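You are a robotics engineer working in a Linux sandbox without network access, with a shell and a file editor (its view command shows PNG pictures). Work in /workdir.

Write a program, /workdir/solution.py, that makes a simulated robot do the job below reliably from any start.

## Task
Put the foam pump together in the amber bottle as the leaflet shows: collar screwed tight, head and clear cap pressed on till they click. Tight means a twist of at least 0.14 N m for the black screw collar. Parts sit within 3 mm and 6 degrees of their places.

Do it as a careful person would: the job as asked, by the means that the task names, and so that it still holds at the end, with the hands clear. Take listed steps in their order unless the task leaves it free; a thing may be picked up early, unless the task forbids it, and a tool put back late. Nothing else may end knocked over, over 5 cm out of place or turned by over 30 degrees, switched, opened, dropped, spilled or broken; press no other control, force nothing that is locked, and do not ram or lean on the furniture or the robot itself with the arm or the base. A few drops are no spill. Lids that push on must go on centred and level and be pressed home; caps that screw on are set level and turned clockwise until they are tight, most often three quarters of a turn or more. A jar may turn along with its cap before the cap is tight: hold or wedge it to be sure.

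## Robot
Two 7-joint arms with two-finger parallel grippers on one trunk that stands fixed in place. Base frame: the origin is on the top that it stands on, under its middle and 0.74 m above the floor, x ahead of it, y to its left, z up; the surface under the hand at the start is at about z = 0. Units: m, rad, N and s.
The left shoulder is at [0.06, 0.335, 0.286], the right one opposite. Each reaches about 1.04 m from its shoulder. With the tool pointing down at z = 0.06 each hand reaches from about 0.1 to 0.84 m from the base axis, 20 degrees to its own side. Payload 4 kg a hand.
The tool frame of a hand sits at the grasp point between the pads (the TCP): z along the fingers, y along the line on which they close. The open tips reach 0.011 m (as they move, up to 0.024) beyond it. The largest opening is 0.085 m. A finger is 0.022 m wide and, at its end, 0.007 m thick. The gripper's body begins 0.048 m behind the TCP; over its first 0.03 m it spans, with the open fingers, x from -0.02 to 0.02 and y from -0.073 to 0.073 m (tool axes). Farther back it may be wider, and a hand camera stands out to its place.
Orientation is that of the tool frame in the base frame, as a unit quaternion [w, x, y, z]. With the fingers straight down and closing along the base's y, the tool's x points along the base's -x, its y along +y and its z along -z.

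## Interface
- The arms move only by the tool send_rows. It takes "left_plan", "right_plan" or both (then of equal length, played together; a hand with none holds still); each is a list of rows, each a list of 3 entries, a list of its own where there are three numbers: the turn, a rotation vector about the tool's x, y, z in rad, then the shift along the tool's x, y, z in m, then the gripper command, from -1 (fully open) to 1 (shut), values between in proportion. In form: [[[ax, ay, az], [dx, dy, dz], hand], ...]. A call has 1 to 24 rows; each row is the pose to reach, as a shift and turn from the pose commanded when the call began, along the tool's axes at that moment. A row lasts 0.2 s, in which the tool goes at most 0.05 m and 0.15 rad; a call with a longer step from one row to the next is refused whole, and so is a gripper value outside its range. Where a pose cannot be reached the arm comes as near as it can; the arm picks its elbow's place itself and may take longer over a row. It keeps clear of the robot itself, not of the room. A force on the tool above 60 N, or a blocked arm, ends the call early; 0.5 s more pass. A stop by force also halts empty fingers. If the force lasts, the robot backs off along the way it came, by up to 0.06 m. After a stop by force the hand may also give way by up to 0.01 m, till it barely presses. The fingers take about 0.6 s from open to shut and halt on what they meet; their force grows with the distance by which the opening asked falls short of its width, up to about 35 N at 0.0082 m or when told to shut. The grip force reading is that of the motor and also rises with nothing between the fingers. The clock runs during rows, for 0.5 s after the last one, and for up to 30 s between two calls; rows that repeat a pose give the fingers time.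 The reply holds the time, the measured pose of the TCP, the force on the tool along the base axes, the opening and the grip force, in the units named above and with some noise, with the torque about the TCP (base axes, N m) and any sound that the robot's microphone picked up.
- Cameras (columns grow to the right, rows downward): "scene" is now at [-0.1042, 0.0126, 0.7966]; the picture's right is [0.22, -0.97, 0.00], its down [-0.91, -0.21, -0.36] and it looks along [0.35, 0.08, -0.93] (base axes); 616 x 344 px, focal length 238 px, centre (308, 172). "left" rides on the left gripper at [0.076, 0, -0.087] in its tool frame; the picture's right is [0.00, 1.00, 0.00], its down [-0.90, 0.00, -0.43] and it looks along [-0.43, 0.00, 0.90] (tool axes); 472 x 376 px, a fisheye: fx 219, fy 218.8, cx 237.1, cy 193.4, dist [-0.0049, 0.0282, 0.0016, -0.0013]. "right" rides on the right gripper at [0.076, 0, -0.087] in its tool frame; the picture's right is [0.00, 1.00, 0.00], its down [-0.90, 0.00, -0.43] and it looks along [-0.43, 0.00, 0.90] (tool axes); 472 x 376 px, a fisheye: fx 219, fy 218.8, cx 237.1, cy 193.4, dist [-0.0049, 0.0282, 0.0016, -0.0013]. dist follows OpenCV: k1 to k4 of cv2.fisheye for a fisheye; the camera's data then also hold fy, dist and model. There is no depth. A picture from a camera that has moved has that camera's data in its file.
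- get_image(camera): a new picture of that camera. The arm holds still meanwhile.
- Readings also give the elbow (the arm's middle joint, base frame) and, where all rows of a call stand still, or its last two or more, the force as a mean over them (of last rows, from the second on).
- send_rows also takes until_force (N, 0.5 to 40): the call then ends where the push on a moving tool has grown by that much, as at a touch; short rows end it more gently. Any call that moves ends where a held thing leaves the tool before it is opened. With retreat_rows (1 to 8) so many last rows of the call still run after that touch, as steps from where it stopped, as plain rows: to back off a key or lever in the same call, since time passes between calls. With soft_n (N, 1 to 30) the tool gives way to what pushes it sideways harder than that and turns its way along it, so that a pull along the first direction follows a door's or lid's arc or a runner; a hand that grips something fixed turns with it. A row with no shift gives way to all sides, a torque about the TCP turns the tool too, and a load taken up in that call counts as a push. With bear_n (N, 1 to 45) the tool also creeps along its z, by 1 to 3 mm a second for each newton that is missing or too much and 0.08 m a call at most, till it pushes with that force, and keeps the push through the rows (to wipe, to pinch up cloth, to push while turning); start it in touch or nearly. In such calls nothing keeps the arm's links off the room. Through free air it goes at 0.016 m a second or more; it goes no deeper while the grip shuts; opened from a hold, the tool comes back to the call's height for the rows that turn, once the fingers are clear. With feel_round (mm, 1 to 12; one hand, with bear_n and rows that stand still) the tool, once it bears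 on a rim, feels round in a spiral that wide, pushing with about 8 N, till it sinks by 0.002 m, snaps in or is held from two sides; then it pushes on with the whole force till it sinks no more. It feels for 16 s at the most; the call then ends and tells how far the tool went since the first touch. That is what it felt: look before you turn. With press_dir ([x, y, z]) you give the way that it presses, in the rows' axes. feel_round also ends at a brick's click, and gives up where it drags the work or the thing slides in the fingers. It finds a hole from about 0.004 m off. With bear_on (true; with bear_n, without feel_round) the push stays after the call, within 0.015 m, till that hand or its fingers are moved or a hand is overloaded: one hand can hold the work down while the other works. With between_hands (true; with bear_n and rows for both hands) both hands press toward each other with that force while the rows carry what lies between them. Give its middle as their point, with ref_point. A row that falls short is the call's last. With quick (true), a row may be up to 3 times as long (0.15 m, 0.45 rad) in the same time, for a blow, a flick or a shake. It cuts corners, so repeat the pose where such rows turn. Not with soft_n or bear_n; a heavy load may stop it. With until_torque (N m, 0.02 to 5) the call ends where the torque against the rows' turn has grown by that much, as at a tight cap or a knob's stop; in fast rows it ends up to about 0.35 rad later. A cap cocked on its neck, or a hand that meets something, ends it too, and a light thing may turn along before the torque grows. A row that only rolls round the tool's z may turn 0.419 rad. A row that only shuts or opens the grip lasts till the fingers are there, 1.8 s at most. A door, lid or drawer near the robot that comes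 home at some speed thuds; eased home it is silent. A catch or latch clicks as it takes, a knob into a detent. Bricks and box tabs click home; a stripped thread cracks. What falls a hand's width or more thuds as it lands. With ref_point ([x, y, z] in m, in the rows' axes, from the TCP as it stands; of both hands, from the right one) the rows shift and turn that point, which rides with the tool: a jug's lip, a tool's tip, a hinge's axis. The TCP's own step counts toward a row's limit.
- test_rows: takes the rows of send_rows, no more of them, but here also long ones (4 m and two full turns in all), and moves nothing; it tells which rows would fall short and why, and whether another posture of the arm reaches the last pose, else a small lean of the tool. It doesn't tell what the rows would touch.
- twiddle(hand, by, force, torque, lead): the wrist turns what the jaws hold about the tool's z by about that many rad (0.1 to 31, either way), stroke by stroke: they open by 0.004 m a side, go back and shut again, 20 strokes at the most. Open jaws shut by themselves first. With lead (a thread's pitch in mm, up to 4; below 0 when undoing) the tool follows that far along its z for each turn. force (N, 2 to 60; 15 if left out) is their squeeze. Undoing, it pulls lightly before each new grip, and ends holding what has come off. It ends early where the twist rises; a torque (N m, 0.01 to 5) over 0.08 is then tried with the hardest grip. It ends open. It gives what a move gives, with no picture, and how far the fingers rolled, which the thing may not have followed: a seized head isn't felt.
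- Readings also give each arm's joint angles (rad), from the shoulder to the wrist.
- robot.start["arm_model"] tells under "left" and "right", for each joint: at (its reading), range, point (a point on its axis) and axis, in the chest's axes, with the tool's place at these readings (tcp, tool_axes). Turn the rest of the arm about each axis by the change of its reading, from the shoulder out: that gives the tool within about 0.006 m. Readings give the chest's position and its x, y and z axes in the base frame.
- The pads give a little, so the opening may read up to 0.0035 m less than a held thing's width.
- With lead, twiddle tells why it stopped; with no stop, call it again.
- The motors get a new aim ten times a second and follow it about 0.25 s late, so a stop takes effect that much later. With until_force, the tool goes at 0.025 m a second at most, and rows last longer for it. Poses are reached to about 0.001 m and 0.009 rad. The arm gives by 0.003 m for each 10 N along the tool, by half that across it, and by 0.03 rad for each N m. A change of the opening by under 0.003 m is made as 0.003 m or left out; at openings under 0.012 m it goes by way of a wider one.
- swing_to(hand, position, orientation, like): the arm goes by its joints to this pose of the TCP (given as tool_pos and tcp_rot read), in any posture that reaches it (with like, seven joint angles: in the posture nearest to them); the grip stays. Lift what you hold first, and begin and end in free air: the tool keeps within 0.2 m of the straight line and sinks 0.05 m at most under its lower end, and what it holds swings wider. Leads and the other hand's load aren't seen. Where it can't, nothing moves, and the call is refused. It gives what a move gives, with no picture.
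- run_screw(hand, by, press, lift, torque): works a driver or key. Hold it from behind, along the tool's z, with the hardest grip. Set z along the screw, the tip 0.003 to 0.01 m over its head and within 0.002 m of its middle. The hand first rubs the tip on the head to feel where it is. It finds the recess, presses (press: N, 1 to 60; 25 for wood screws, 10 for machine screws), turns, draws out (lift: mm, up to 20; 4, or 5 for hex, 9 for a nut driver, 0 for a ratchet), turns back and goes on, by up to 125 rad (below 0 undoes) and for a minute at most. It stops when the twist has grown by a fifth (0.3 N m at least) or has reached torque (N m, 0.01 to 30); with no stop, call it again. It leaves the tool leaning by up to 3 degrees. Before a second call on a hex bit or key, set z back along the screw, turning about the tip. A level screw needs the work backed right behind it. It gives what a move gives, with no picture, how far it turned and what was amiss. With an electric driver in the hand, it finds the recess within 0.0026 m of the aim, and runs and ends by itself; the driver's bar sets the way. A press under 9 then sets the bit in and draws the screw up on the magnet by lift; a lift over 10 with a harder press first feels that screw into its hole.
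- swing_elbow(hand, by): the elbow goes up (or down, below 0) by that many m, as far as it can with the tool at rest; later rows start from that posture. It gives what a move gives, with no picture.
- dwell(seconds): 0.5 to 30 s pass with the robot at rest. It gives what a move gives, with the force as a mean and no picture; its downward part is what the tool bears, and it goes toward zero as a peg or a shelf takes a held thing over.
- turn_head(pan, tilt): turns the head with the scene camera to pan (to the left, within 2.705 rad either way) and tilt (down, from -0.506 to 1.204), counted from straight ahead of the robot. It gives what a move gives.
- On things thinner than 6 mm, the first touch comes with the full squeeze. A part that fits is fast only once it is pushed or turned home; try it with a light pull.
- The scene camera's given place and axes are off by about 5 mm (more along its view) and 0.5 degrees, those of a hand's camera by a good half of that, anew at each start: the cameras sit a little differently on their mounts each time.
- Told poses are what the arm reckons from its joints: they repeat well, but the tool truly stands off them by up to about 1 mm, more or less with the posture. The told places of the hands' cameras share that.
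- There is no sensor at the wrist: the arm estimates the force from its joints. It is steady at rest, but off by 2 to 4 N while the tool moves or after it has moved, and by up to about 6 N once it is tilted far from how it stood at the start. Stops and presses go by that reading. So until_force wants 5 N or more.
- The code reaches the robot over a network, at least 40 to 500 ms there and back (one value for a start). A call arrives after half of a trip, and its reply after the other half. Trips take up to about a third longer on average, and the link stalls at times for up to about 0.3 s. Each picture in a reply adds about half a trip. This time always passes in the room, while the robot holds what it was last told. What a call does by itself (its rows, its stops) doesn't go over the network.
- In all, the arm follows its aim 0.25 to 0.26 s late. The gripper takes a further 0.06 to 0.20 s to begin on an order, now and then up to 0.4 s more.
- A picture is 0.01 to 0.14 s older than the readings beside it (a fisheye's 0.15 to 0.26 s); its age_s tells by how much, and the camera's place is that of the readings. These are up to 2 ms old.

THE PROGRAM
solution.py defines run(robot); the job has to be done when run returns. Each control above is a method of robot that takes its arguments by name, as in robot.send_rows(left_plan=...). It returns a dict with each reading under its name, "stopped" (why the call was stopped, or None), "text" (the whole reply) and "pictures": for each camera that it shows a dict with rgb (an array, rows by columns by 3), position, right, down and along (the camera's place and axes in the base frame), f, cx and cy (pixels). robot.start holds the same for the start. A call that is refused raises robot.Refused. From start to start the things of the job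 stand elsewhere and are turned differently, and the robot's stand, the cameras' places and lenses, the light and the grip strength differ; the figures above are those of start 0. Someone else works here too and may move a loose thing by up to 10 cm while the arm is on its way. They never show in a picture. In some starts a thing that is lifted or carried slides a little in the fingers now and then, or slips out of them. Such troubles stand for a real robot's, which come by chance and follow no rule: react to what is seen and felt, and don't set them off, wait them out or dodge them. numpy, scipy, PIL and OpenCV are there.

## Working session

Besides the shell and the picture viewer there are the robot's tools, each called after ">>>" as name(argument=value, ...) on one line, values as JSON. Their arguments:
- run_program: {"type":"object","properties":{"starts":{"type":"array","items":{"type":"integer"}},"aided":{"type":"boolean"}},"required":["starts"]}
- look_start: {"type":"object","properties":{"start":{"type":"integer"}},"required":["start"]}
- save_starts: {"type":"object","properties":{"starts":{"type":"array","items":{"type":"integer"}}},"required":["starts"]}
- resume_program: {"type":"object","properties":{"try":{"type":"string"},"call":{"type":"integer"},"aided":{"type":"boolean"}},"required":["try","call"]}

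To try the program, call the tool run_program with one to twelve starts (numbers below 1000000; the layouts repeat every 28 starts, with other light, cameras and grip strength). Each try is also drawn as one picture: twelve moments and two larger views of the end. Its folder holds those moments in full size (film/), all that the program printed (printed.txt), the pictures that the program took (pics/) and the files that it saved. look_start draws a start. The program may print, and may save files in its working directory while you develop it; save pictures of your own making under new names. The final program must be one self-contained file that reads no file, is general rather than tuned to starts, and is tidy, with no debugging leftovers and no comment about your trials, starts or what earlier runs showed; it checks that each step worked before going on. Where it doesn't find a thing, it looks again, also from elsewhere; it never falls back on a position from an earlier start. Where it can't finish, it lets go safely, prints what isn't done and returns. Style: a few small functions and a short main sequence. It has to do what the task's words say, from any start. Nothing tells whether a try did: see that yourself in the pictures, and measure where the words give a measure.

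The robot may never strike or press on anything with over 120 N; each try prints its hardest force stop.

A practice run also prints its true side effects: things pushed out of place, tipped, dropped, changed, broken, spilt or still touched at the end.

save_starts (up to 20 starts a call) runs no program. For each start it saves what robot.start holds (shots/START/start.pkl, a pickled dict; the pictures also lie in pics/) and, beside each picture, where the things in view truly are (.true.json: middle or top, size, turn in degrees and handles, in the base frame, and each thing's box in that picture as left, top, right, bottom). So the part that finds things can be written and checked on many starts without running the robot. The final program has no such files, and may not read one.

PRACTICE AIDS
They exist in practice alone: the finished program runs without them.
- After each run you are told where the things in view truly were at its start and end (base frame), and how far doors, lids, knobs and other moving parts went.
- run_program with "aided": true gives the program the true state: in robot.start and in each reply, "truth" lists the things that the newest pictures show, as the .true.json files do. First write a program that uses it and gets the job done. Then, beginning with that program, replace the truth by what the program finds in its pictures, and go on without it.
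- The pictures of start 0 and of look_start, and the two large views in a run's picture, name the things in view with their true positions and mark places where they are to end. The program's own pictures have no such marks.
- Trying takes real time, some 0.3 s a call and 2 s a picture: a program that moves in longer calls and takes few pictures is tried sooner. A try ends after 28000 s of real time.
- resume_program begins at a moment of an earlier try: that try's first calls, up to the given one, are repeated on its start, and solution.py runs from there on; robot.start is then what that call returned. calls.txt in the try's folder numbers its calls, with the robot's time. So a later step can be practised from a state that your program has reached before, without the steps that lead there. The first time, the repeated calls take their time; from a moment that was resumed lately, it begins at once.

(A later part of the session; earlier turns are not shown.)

```bash
cd /workdir && wc -l src/* && ls dev runs | head -150
```

```text
  136 src/a_geom.py
  243 src/b_arm.py
  108 src/c_parts.py
  300 src/d_vision.py
   81 src/e_plan.py
  281 src/f_bench.py
  275 src/g_watch.py
  301 src/h_task.py
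 1725 total
dev:
aid.py
aid0.py
base0.py
build.sh
calib.py
calib0.pkl
calib1.pkl
cam.py
draw.py
drop.py
dropdry.py
dry.py
ds.py
exp1.py
exp10.py
exp11.py
exp12.py
exp13.py
exp14.py
exp15.py
exp16.py
exp17.py
exp18.py
exp19.py
exp2.py
exp20.py
exp21.py
exp3.py
exp4.py
exp5.py
exp6.py
exp7.py
exp8.py
exp9.py
found
holdtest.py
hook.py
kin0.py
mock0.py
mont.py
par.sh
plan0.py
plantest.py
puts.sh
rep.py
resume.py
resume.txt
show.sh
sub.py
subs.py
t.py
t2.py
t24.pkl
t3.py
tdims.py
tparts.py
truth.py
tscene.py
util0.py
vis.py

runs:
003_start5
004_start0
005_start0
006_start24
007_start24
008_start24
009_start24
010_start24
011_start24
012_start24
013_start24
014_start24
015_start24
016_start24
017_start24
018_start24
019_start24
020_start24
021_start24
022_start24
023_start24
024_start24
025_start24
026_start24
027_start10
027_start19
027_start26
027_start4
028_start24
029_start24
030_start1
030_start13
030_start21
030_start27
031_start24
032_start24
033_start24
034_start19
034_start26
035_start0
035_start26
036_start0
036_start3
037_start24
038_start24
039_start24
040_start0
040_start4
041_start1
041_start10
041_start11
041_start12
041_start13
041_start2
041_start3
041_start5
041_start6
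041_start7
041_start8
041_start9
042_start10
042_start12
042_start14
042_start15
042_start16
042_start17
042_start18
042_start5
042_start9
043_start19
043_start20
043_start21
043_start22
043_start23
043_start24
043_start25
043_start26
043_start27
043_start5
044_start19
044_start24
045_start19
045_start24
046_start19
046_start24
047_start19
047_start24
```

```bash
cd /workdir && cat src/a_geom.py src/b_arm.py src/c_parts.py
```

```text
"""Put the foam pump together in the amber bottle.

Every part is found in the pictures by fitting its shape, taken with a grasp that both its present
place and the bottle allow, felt into its seat and checked there before the next one is fetched.
"""
import itertools
from contextlib import suppress
from dataclasses import dataclass, replace

import cv2
import numpy as np
from scipy.spatial.distance import cdist
from scipy.spatial.transform import Rotation

MM = 0.001
X, Y, Z = np.eye(3)
TOOL_DOWN = np.diag([-1.0, 1, -1, 1])
inv, norm = np.linalg.inv, np.linalg.norm
random = np.random.default_rng(0)


class Trouble(Exception):
    """A step did not go as planned."""


def require(condition, complaint):
    if not condition:
        raise Trouble(complaint)


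# ---------------------------------------------------------------- poses and solids

def unit(v):
    return v / norm(v, axis=-1, keepdims=True)


def around(count):
    return np.arange(count) * 2 * np.pi / count


def heading(angle):
    return np.stack([np.cos(angle), np.sin(angle), 0 * angle], -1)


def pose(position=(0, 0, 0), axes=np.eye(3)):
    out = np.zeros(np.broadcast_shapes(np.shape(position)[:-1], np.shape(axes)[:-2]) + (4, 4))
    out[..., :3, :3], out[..., :3, 3], out[..., 3, 3] = axes, position, 1
    return out


def spin(axis, angle):
    cross, angle = np.cross(np.eye(3), axis), np.asarray(angle, float)[..., None, None]
    return np.eye(3) + np.sin(angle) * cross + (1 - np.cos(angle)) * (cross @ cross)


def turn(axis, angle):
    return pose(axes=spin(axis, angle))


def lifted(frame, height):
    return pose(np.multiply.outer(height, Z)) @ frame


def carry(frame, points):
    """Points, or balls (x, y, z, radius), taken out of a frame or of a stack of frames."""
    xyz = points[:, :3] @ np.swapaxes(frame[..., :3, :3], -1, -2) + frame[..., None, :3, 3]
    return np.concatenate([xyz, np.broadcast_to(points[:, 3:], xyz.shape[:-1] + (points.shape[1] - 3,))], -1)


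def rod(start, end, radius):
    along = np.subtract(end, start, dtype=float)
    side = unit(np.cross(along, X if abs(along[0]) < 0.9 * norm(along) else Y))
    axes = np.column_stack([np.cross(side, unit(along)), side, unit(along)])
    return pose(start + along / 2, axes), np.array([radius, np.inf, norm(along) / 2])


def block(frame, size):
    return frame, np.array(size) / 2


def lathed(*sections, at=(0, 0)):
    """Rods on one upright axis from (bottom, top, diameter) in millimetres."""
    return [rod(MM * np.r_[at, low], MM * np.r_[at, high], MM * width / 2) for low, high, width in sections]


def moved(frame, solids):
    return [(frame @ own, half) for own, half in solids]


def distance(points, solids):
    """Signed distance from each point to the nearest of the solids."""
    flat, best = np.ascontiguousarray(points.reshape(-1, 3).T), np.ones(points.shape[:-1]).ravel()
    for frame, half in solids:
        x, y, z = np.abs(frame[:3, :3].T @ flat - (frame[:3, 3] @ frame[:3, :3])[:, None])
        x, y, z = (np.sqrt(x * x + y * y) - half[0], -1.0, z - half[2]) if np.isinf(half[1]) else (x - half[0], y - half[1], z - half[2])
        outside = np.sqrt(np.maximum(x, 0) ** 2 + np.maximum(y, 0) ** 2 + np.maximum(z, 0) ** 2)
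        best = np.minimum(best, np.where(outside > 0, outside, np.maximum(np.maximum(x, y), z)))
    return best.reshape(points.shape[:-1])


def first_hit(origin, rays, solids):
    """How far each ray runs before it meets one of the solids."""
    best = np.full(len(rays), 9.0)
    for frame, half in solids:
        start, way = (origin - frame[:3, 3]) @ frame[:3, :3], rays @ frame[:3, :3] + 1e-9
        middle, spread = -start / way, np.abs(half / way)
        if np.isinf(half[1]):
            across = (way[:, :2] ** 2).sum(1, keepdims=True)
            middle[:, :2] = -way[:, :2] @ start[:2, None] / across
            square = middle[:, :1] ** 2 - (start[:2] @ start[:2] - half[0] ** 2) / across
            spread[:, :2] = np.sign(square) * np.sqrt(np.abs(square))
        near, far = (middle - spread).max(1), (middle + spread).min(1)
        best = np.where((near < far) & (near > 0), np.minimum(best, near), best)
    return best


def gap(balls, solids):
    return (distance(balls[..., :3], solids) - balls[..., 3]).min(-1)


def apart(balls, others):
    a, b = balls[..., :3], others[..., :3]
    square = (a * a).sum(-1)[..., None] + (b * b).sum(-1)[..., None, :] - 2 * a @ np.swapaxes(b, -1, -2)
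    return (np.sqrt(np.abs(square)) - balls[..., 3:] - others[..., None, :, 3]).min((-1, -2))


def nearby(solids, point, reach):
    return [solid for solid in solids if distance(point, [solid]) < reach]


def balls_of(solids):
    """A chain of balls along each rod, wide enough to cover it."""
    chains = [carry(frame, np.array([[0, 0, z, half[0]] for z in np.linspace(-half[2], half[2], 2 + int(half[2] / 0.01))]))
              for frame, half in solids]
    return np.vstack(chains + [np.zeros((0, 4))])


# ---------------------------------------------------------------- the robot

OPEN = 0.085
TOUCH = 6.0
CAMERA_PLACE = np.array([0.076, 0, -0.087])
JOINT_WEIGHTS = np.array([1, 1.3, 1, 1, 0.7, 0.8, 0.3])
TABLE = [block(pose([0, 0, -0.5]), [4, 4, 1])]
MAST = [rod([0, 0, 0], [0, 0, 0.09], 0.052), block(pose([-0.018, 0, 0.095]), [0.182, 0.056, 0.022]),
        rod([-0.02, 0, 0.1], [-0.16, 0, 0.75], 0.028), rod([-0.125, 0, 0.74], [-0.125, 0, 0.9], 0.075),
        block(pose([-0.6, 0, 0.5]), [1, 0.02, 1])]      # no arm reaches round behind it
ARM_BASES = [rod([0.06, y, 0], [0.06, y, 0.24], 0.06) for y in (-0.335, 0.335)]      # with the room the robot leaves round them


def tip_reach(width):
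    """How far the finger tips stand beyond the tool point at this opening."""
    return np.sqrt(0.057 ** 2 - (width / 2 - 0.005) ** 2) - 0.0325


def hand_balls(width):
    tip, face, share = tip_reach(width), width / 2, width / OPEN
    root, knuckle = np.array([face + 0.021, tip - 0.052]), np.array([0.051 + 0.012 * share, -0.068 - 0.02 * share])
    side = [(x, face + 0.007, tip - z, 0.007) for x in (-0.005, 0.005) for z in (0.012, 0.022, 0.032)]
    side += [(x, face + 0.0035, tip - 0.004, 0.004) for x in (-0.008, 0.008)]
    side += [(x, face + 0.012, tip - 0.045, 0.012) for x in (-0.006, 0.006)]
    side += [(x, *(root + s * (knuckle - root)), 0.013) for x in (-0.007, 0.007) for s in (0, 0.5, 1)]
    side += [(x, face / 2 + 0.013, -0.042 - 0.012 * share, 0.011) for x in (-0.008, 0.008)]
    side += [(0, 0.02, -0.069, 0.021), (0, 0.012, -0.098, 0.032), (0.058, 0.026, -0.158, 0.027)]
    body = [(0, 0, -z, 0.041) for z in (0.12, 0.16, 0.2)] + [(0.082, 0, -0.103, 0.022), (-0.042, 0, -0.107, 0.025)]
    return np.vstack([side, np.multiply(side, [1, -1, 1, 1]), body])


def fingers(width):
    """The finger ends as blocks."""
    return [block(pose([0, side * (width + thick) / 2, tip_reach(width) - back - 0.0185]), [0.022, thick, 0.037])
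            for side in (-1, 1) for thick, back in ((0.007, 0), (0.014, 0.006))]


def hand_points(width):
    """The hand's balls together with the sharp borders of its pads."""
    tip, face = tip_reach(width), width / 2
    pad = [(x, face + y, tip, 0) for x in np.linspace(-0.011, 0.011, 5) for y in (0, 0.007)]
    pad += [(x, face, tip - z, 0) for x in (-0.011, 0.011) for z in np.linspace(0.004, 0.028, 7)]
    return np.vstack([hand_balls(width), pad, np.multiply(pad, [1, -1, 1, 1])])


class Chain:
    """Kinematics of one arm, for many postures at once."""

    def __init__(self, start, side):
        model = start["arm_model"][side]
        frame, self.points, self.axes = pose(start["chest position"]), [], []
        for point, axis, angle in zip(np.array(model["point"]), unit(np.array(model["axis"])), model["at"]):
            self.points.append(carry(frame, point[None])[0])
            self.axes.append(frame[:3, :3] @ axis)
            frame = frame @ pose(point) @ turn(axis, -angle) @ pose(-point)
        self.tool = frame @ pose(model["tcp"], Rotation.from_matrix(np.transpose(model["tool_axes"])).as_matrix())
        self.low, self.high = np.transpose(model["range"])

    def forward(self, q):
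        """Tool poses, joint places and joint axes."""
        axes, origin, joints, pivots = np.eye(3)[None], np.zeros((len(q), 3)), [], []
        for point, axis, angle in zip(self.points, self.axes, q.T):
            joints.append(axes @ point + origin)
            axes = axes @ spin(axis, angle)
            pivots.append(axes @ axis)
            origin = joints[-1] - axes @ point
        return pose(origin, axes) @ self.tool, np.stack(joints, 1), np.stack(pivots, 1)

    def follow(self, q, target):
        """Bring each posture to the tool pose; also tell which of them get there."""
        for _ in range(5):
            tool, joints, pivots = self.forward(q)
            twist = Rotation.from_matrix(target[:3, :3] @ np.swapaxes(tool[:, :3, :3], 1, 2)).as_rotvec()
            miss = np.hstack([target[:3, 3] - tool[:, :3, 3], 0.3 * twist])
            if np.abs(miss).max() < 1e-4:
                break
            rates = np.concatenate([np.cross(pivots, tool[:, None, :3, 3] - joints), 0.3 * pivots], 2)
            step = rates @ np.linalg.solve(np.swapaxes(rates, 1, 2) @ rates + 1e-5 * np.eye(6), miss[..., None])
            q = q + np.clip(step[..., 0], -0.4, 0.4)
        return q, norm(miss, axis=1) < 5e-4

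    def slack(self, q):
        return np.minimum(q - self.low, self.high - q).min(-1)

    def within(self, q):
        return np.clip(q, self.low + 0.2, self.high - 0.2)

    def postures(self, target):
        """Postures that put the tool at the pose, with the elbow swung out in steps."""
        shoulder = self.points[1]
        upper, fore, hand = np.diff([shoulder[2], self.points[3][2], self.points[5][2], self.tool[2, 3]])
        wrist = target[:3, 3] - hand * target[:3, 2] - shoulder
        cosine = (wrist @ wrist - upper ** 2 - fore ** 2) / (2 * upper * fore)
        if not -0.86 < cosine < 0.99:
            return np.zeros((0, 7))
        bend, line = np.arccos(cosine), unit(wrist)
        lean = np.arctan2(fore * np.sin(bend), upper + fore * cosine)
        hinge = spin(line, np.linspace(-1.35, 1.35, 19)) @ unit(np.cross(Z, line))
        along = np.cos(lean) * line + np.sin(lean) * np.cross(line, hinge)
        first = np.stack([np.cross(hinge, along), hinge, along], 2)
        last = np.swapaxes(first @ spin(Y, bend), 1, 2) @ target[:3, :3] @ self.tool[:3, :3].T
        ends = [(e, e * [1, -1, 1] + [np.pi, 0, np.pi]) for e in map(euler_angles, (first, last))]
        q = np.vstack([np.column_stack([a, np.full(len(a), bend), b]) for a, b in itertools.product(*ends)])
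        q, there = self.follow(q * np.sign(np.sum(self.axes, 1)), target)
        q = (q + np.pi) % (2 * np.pi) - np.pi
        return q[there & (self.slack(q) > 0.12)]


def euler_angles(axes):
    """Turns about z, y and z that give these axes."""
    return np.column_stack([np.arctan2(axes[:, 1, 2], axes[:, 0, 2]), np.arccos(np.clip(axes[:, 2, 2], -1, 1)),
                            np.arctan2(axes[:, 2, 1], -axes[:, 2, 0])])


def link_balls(tool, joints):
    """Balls along the upper arm (the first ten, from the shoulder on), the forearm and the wrist."""
    links = [(joints[:, 1], joints[:, 3], np.linspace(0, 1, 10)), (joints[:, 3], joints[:, 5], np.linspace(0.14, 1, 7)),
             (joints[:, 5], tool[:, :3, 3], (0.12, 0.24))]
    centres = np.stack([a + s * (b - a) for a, b, steps in links for s in steps], 1)
    radii = MM * np.array([60, 52, 49, 48, 48, 48, 48, 50, 54, 60, 51, 47, 44, 43, 44, 48, 51, 47, 43])
    return np.dstack([centres, np.broadcast_to(radii, centres.shape[:2])])


def route(chain, start, goal, clearance, margin, rounds=60):
    """Postures to pass between two postures, from two random trees that grow until they meet."""
    ends = np.array([start, goal])
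    room = clearance(ends) - 0.002

    def free_share(a, b, count):
        q = np.linspace(a, b, count + 1)[1:].reshape(-1, 7)
        need = np.minimum(margin, (room + 0.03 * norm(q[:, None, :6] - ends[:, :6], axis=2)).min(1))
        return np.cumprod((clearance(q) >= need).reshape(count, -1), 0).mean(0)

    def joined(a, b):
        return all(free_share(a, b, 1 + int(np.abs(b - a).max() / step))[0] == 1 for step in (0.3, 0.04))

    trees, tried = [[[start]], [[goal]]], np.zeros((1, 1))
    for _ in range(rounds):
        tips = [np.array([path[-1] for path in tree]) for tree in trees]
        tried = np.pad(tried, [(0, len(own) - size) for own, size in zip(tips, tried.shape)])
        spans = cdist(*(own * JOINT_WEIGHTS for own in tips)) + tried
        for i, j in zip(*np.unravel_index(np.argsort(spans, None)[:6], spans.shape)):
            tried[i] += 0.1
            tried[:, j] += 0.1
            if joined(tips[0][i], tips[1][j]):
                path, short = trees[0][i] + trees[1][j][::-1], [0]
                while short[-1] < len(path) - 1:
                    short.append(next(k for k in range(len(path) - 1, 0, -1) if k == short[-1] + 1 or joined(path[short[-1]], path[k])))
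                return [path[k] for k in short[1:]]
        for tree, own, others in zip(trees, tips, tips[::-1]):
            aims = np.vstack([random.choice(own, 12), random.choice(others, 12)]) + 0.8 * random.standard_normal((24, 7))
            nearest = cdist(aims * JOINT_WEIGHTS, own * JOINT_WEIGHTS).argmin(1)
            steps = 0.7 * unit(chain.within(aims) - own[nearest])
            shares = free_share(own[nearest], chain.within(own[nearest] + steps), 10)
            tree += [tree[i] + [own[i] + share * (chain.within(own[i] + step) - own[i])]
                     for i, step, share in zip(nearest, steps, shares) if share > 0.25]
    return None


class Arm:
    """One arm: its readings, the pose it was last told and its basic moves."""

    def __init__(self, robot, side, clues):
        self.robot, self.side, self.chain, self.clues = robot, side, Chain(robot.start, side), clues
        self.part, self.grasp, self.opening, self.clicked = None, None, OPEN, False
        self.shunned = []      # postures to which no way was found
        self.read(robot.start)

    def read(self, reply, aim=None):
        self.q = np.array(reply[self.side + "_joint angles"])
        axes = Rotation.from_quat(np.roll(reply[self.side + "_tcp_rot"], -1)).as_matrix()
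        self.tool = pose(reply[self.side + "_tool_pos"], axes)
        self.width, self.force = reply[self.side + "_grip_width"], np.array(reply[self.side + "_contact_force"])
        self.aim = self.tool if aim is None else aim
        self.reply, self.clicked = reply, self.clicked or "snap" in str(reply.get("heard"))
        if self.part and not self.holding():
            self.clues[self.part], self.part = self.tool[:3, 3], None
            raise Trouble("it slipped out of the fingers")

    def holding(self):
        return self.reply[self.side + "_grasp_force"] > 1.5 and self.width > self.opening

    def balls(self, loaded=True):
        tool, joints, _ = self.chain.forward(self.q[None])
        return np.vstack([link_balls(tool, joints)[0], carry(self.tool, self.hand(loaded))])

    def balls_at(self, q, width):
        tool, joints, _ = self.chain.forward(q[None])
        return np.vstack([link_balls(tool, joints)[0], carry(tool[0], hand_balls(width))])

    def hand(self, loaded=True):
        load = moved(inv(self.grasp.tool), self.part.solids) if self.part and loaded else []
        return np.vstack([hand_balls(self.width), balls_of(load)])

    def clearance(self, q, solids, other, hand):
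        """Least distance in each posture to the things and to the robot itself; a sagging elbow counts as lack of room."""
        tool, joints, _ = self.chain.forward(q)
        links, hands = link_balls(tool, joints), carry(tool, hand)
        outer = np.concatenate([links[:, 10:], hands], 1)
        line = unit(joints[:, 5] - joints[:, 1])
        upright = (unit(np.cross(line, joints[:, 3] - joints[:, 1])) * unit(np.cross(line, Z))).sum(1)
        return np.min([gap(links[:, 2:], MAST) - 0.012, gap(outer, ARM_BASES), apart(outer[:, 5:], links[:, :4]) - 0.032,
                       apart(np.concatenate([links, hands], 1), other) - 0.017, gap(hands, solids + MAST),
                       gap(links[:, 2:4], solids) + 0.022, gap(links[:, 4:], solids), 0.3 * (upright - 0.15), 0.7 - tool[:, 2, 3]], 0)

    def swing(self, q, halvings=3):
        """Go by the joints, in halves where the tool would stray far from the straight line; tell whether that worked."""
        tools = self.chain.forward(np.linspace(self.q, q, 15))[0]
        line = tools[:, :3, 3]
        if norm(line - np.linspace(line[0], line[-1], 15), axis=1).max() < 0.1 and line[:, 2].min() > line[[0, -1], 2].min() - 0.03:
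            quaternion = np.roll(Rotation.from_matrix(tools[-1, :3, :3]).as_quat(), 1)
            with suppress(self.robot.Refused):
                reply = self.robot.swing_to(hand=self.side, position=line[-1].tolist(), orientation=quaternion.tolist(), like=q.tolist())
                self.read(reply, None if reply["stopped"] else tools[-1])
                require(not reply["stopped"], f"the {self.side} arm was stopped: {reply['stopped']}")
                return np.abs(self.q - q).max() < 0.15
        return halvings > 0 and self.swing((self.q + q) / 2, halvings - 1) and self.swing(q, halvings - 1)

    def move(self, target, step=0.02, touch=None):
        """Go straight to a pose; with touch, only until the push has grown by so much. Tell whether it got there."""
        start, change = self.aim, inv(self.aim) @ target
        twist, way = Rotation.from_matrix(change[:3, :3]).as_rotvec(), change[:3, 3]
        count = int(np.clip(max(norm(way) / step, norm(twist) / 0.1) + 1, 1, 24))
        grip = float(np.clip(1 - 2 * self.opening / OPEN, -1, 1))
        rows = [[(twist * s).tolist(), (way * s).tolist(), grip] for s in np.arange(1, count + 1) / count]
        reply = self.robot.send_rows(**{self.side + "_plan": rows}, **({"until_force": touch} if touch else {}))
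        self.read(reply, target)
        if reply["stopped"]:
            share = np.clip((inv(start) @ self.tool)[:3, 3] @ way / (way @ way + 1e-12), 0, 1)
            self.aim = start @ pose(share * way, Rotation.from_rotvec(share * twist).as_matrix())
        if norm(self.aim[:3, 3] - self.tool[:3, 3]) > 0.0035 + norm(self.force) / 1500:
            self.aim = self.tool
        return self.aim is target

    def ease(self, target):
        """Go slowly to a pose unless something is in the way; a single stop may be only the force reading's drift."""
        return self.move(target, 0.004, TOUCH) or self.move(target, 0.004, TOUCH)

    def grip(self, opening):
        self.opening = float(np.clip(opening, 0, OPEN))
        self.move(self.aim)


# ---------------------------------------------------------------- the things of the job

@dataclass(eq=False)
class Band:
    """A stretch of an axis in a part that may be gripped, the width there and by how much less the fingers are closed."""
    low: float
    high: float
    width: float
    squeeze: float
    frame: np.ndarray         # has that axis as its z
    azimuths: list            # round it, if not all will do


@dataclass(eq=False)
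class Thing:
    """Shape and handling data; a thing's frame is at its foot, with z up as it sits in the bottle."""
    name: str
    colour: str
    solids: list
    holes: list = ()          # mouths of its bores, which show as edges
    bands: list = ()
    seat: float = 0.0         # height of its foot when it rests in its place
    proud: float = 0.0        # how far above its seat it stands before it is screwed or pressed home
    catch: float = 0.0        # how far above that it rests until it gets a firm push
    drop: float = 0.0         # how far above its seat it may be let go
    sinks: float = 0.0        # from how far above its seat it goes down better when let go than in the fingers
    rest: float = 90.0        # tilt of its axis in degrees when it lies on its side

    def __post_init__(self):
        sizes = [np.where(np.isinf(half), half[0], half) for _, half in self.solids]
        self.height, self.size = top_of(self.solids), np.max(sizes)
        self.middle = np.average([frame[:3, 3] for frame, _ in self.solids], 0, np.prod(sizes, 1))
        self.skin = np.vstack([carry(frame, skin_of(half)) for frame, half in self.solids])


def skin_of(half):
    """Points all over a rod's side, or a block's corners."""
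    if np.isfinite(half[1]):
        return np.array(list(itertools.product((-1, 1), repeat=3))) * half
    return np.vstack([heading(around(16)) * half[0] + z * Z for z in np.linspace(-half[2], half[2], 2 + int(half[2] / 0.005))])


def top_of(solids):
    return max(frame[2, 3] + half[2] for frame, half in solids if frame[2, 2] > 0.5)


def band(low, high, width, squeeze=3, frame=np.eye(4), azimuths=()):
    return Band(MM * low, MM * high, MM * width, MM * squeeze, frame, np.radians(azimuths))


def mouths(*rows, at=(0, 0)):
    return lathed(*[(height - 0.01, height + 0.01, width) for height, width in rows], at=at)


SPOUT = block(pose([0.0095, 0, 0.0243]), [0.018, 0.01, 0.008])
OVER_SPOUT = band(19, 29, 30.5, 9, pose(0.0033 * X), [side + turned for side in (90, -90) for turned in range(-30, 31, 10)])
END_TO_END = band(-8, 8, 30, 4, pose(0.015 * Z) @ turn(X, np.pi / 2), [0, 180])
WALL = band(7, 10, 10, 1.7, azimuths=range(0, 360, 30))      # the finger inside the ring wedges in a harder or a skewed grip
BOTTLE = Thing("amber bottle", "amber", lathed((0, 85, 55.5), (96.5, 113, 40)))
SEAL = Thing("neck seal", "red", lathed((0, 6, 34), (6, 9, 40)), mouths((9, 28.5)), [WALL], 0.107, drop=0.002)
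BARREL = Thing("pump barrel", "white", lathed((0, 54, 5.5), (54, 80.5, 16), (80.5, 118, 28), (106, 109.3, 39)), mouths((118, 23)),
               [band(106, 109.5, 39, 5), band(109.5, 118, 28.5), band(88, 106, 28)], 0.010, drop=0.012, sinks=0.025, rest=81)
SPRING = Thing("pump spring", "glitter", lathed((0, 52, 10)), [], [band(20, 52, 10)], 0.066, drop=0.022)
PISTON = Thing("teal piston", "teal", lathed((0, 13, 22), (13, 52, 12.8)), mouths((52, 10.5)), [band(14, 52, 13.5), band(2, 13, 22)], 0.108, rest=96)
COLLAR = Thing("black screw collar", "black", lathed((0, 27.5, 47.3), (27.5, 32, 43), (32, 37, 22)), mouths((37, 14.3)),
               [band(4, 27, 46.7, 7)], 0.101, proud=0.0065)
GAUZE = Thing("yellow gauze insert", "yellow", lathed((0, 20, 9)), mouths((0, 6.2), (20, 6.2)), [band(0, 20, 9)], 0.150, drop=0.003)
HEAD = Thing("white pump head", "white", lathed((0, 14, 20.7), (14, 30, 24)) + [SPOUT], mouths((0, 15)),
             [band(14, 30, 24), band(0, 14, 20.5), OVER_SPOUT, END_TO_END], 0.146, proud=0.005, catch=0.004)
CAP = Thing("clear dust cap", "clear", lathed((0, 53, 47)), [], [band(20, 53, 46.3, 4.5)], 0.1295, proud=0.001)
SHOULDER = lathed((85, 96.5, 50))
BOTTLE_HOLDS = [pose(height * Z) @ turn(Y, tilt) @ TOOL_DOWN @ turn(Z, roll) @ pose(-back * Z)      # between the table and a hand at the collar
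                for height, tilt, roll in ((0.044, 1.33, 0), (0.035, 1.25, 0), (0.037, 1.0, np.pi)) for back in (0.004, 0.008)]
PARTS = [SEAL, BARREL, SPRING, PISTON, COLLAR, GAUZE, HEAD, CAP]

STATIONS = {SEAL: (-105, -40, 21), SPRING: (-35, -40, 9), GAUZE: (35, -40, 21), HEAD: (105, -40, 9),
            PISTON: (-105, 40, 9), COLLAR: (-35, 40, 9), CAP: (35, 40, 9), BARREL: (105, 40, 13)}
PEGS = {SEAL: [(9, 21, 32), (21, 26.5, 25)], SPRING: [(9, 27, 22)], GAUZE: [(9, 27, 19.5)], HEAD: [(9, 18, 11.5)],
        PISTON: [(9, 17, 8)], COLLAR: [(9, 17, 25)], CAP: [(9, 16, 35.5)], BARREL: [(9, 93, 32)]}
BOARD = Thing("pump drying board", "wood", [block(pose([0, 0, 0.0045]), [0.28, 0.15, 0.009])]
              + [solid for part, peg in PEGS.items() for solid in lathed(*peg, at=STATIONS[part][:2])])
LEAFLET = Thing("leaflet", "paper", [block(pose([0, -0.095, 0]) @ turn(X, -0.51) @ pose([0, 0.001, 0.152]), [0.421, 0.002, 0.304])])
EASEL = [(frame, half + 0.015) for frame, half in      # the leaflet on its prop, with room to spare
         LEAFLET.solids + [block(pose([0, 0.03, 0.06]), [0.42, 0.13, 0.12]), block(pose([0, 0.04, 0.1]), [0.42, 0.075, 0.2])]]
TOP = Thing("table", "table", [block(pose([0, 0, -0.02]), [0.8, 1.22, 0.04])])
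PADS = Thing("open finger pads", "mixed", [block(pose([0, side * y, -0.008]), [0.0217, thick, 0.037])
                                           for side in (-1, 1) for y, thick in ((0.04325, 0.0015), (0.0465, 0.005))])

# Ranges of red over green, blue over green and brightness, as logarithms and counted from the table's.
COLOURS = {"table": [(-0.02, 0.02), (-0.03, 0.03), (-0.6, 0.4)], "wood": [(0.13, 0.21), (-0.35, -0.17), (-0.6, 0.35)],
           "paper": [(0.06, 0.13), (-0.1, -0.03), (0.05, 0.7)], "white": [(0.055, 0.1), (-0.08, -0.02), (-0.3, 0.7)],
           "amber": [(0.27, 0.6), (-0.6, -0.05), (-1.2, -0.2)], "red": [(0.5, 1.2), (-0.5, -0.1), (-0.8, 0.4)],
           "teal": [(-1.0, -0.15), (-0.2, 0.1), (-1.3, 0.2)], "black": [(-0.05, 0.2), (-0.2, 0.1), (-3, -0.7)],
           "yellow": [(0.12, 0.45), (-1.5, -0.42), (-1.0, 0.6)], "clear": [(-0.07, -0.025), (0.045, 0.12), (-0.6, 0.5)]}


def lowest(part, axes):
    """Height of a part's lowest point over its frame's origin when it is turned like that."""
    ups = [(axes @ frame[:3, 2:], half) for frame, half in part.solids]
    return np.min([up[..., 2, 1] - np.abs(up[..., 2, 0]) * half[2] - np.sqrt(np.abs(1 - up[..., 2, 0] ** 2)) * half[0] for up, half in ups], 0)


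def lying(part):
    """A part's pose when it rests on its side at the origin with its top toward x."""
    frame = turn(Y, np.radians(part.rest))
    return pose(-frame[:3, 2] * part.height / 2 * [1, 1, 0] - lowest(part, (frame @ turn(Z, np.pi / 2))[:3, :3]) * Z) @ frame
```

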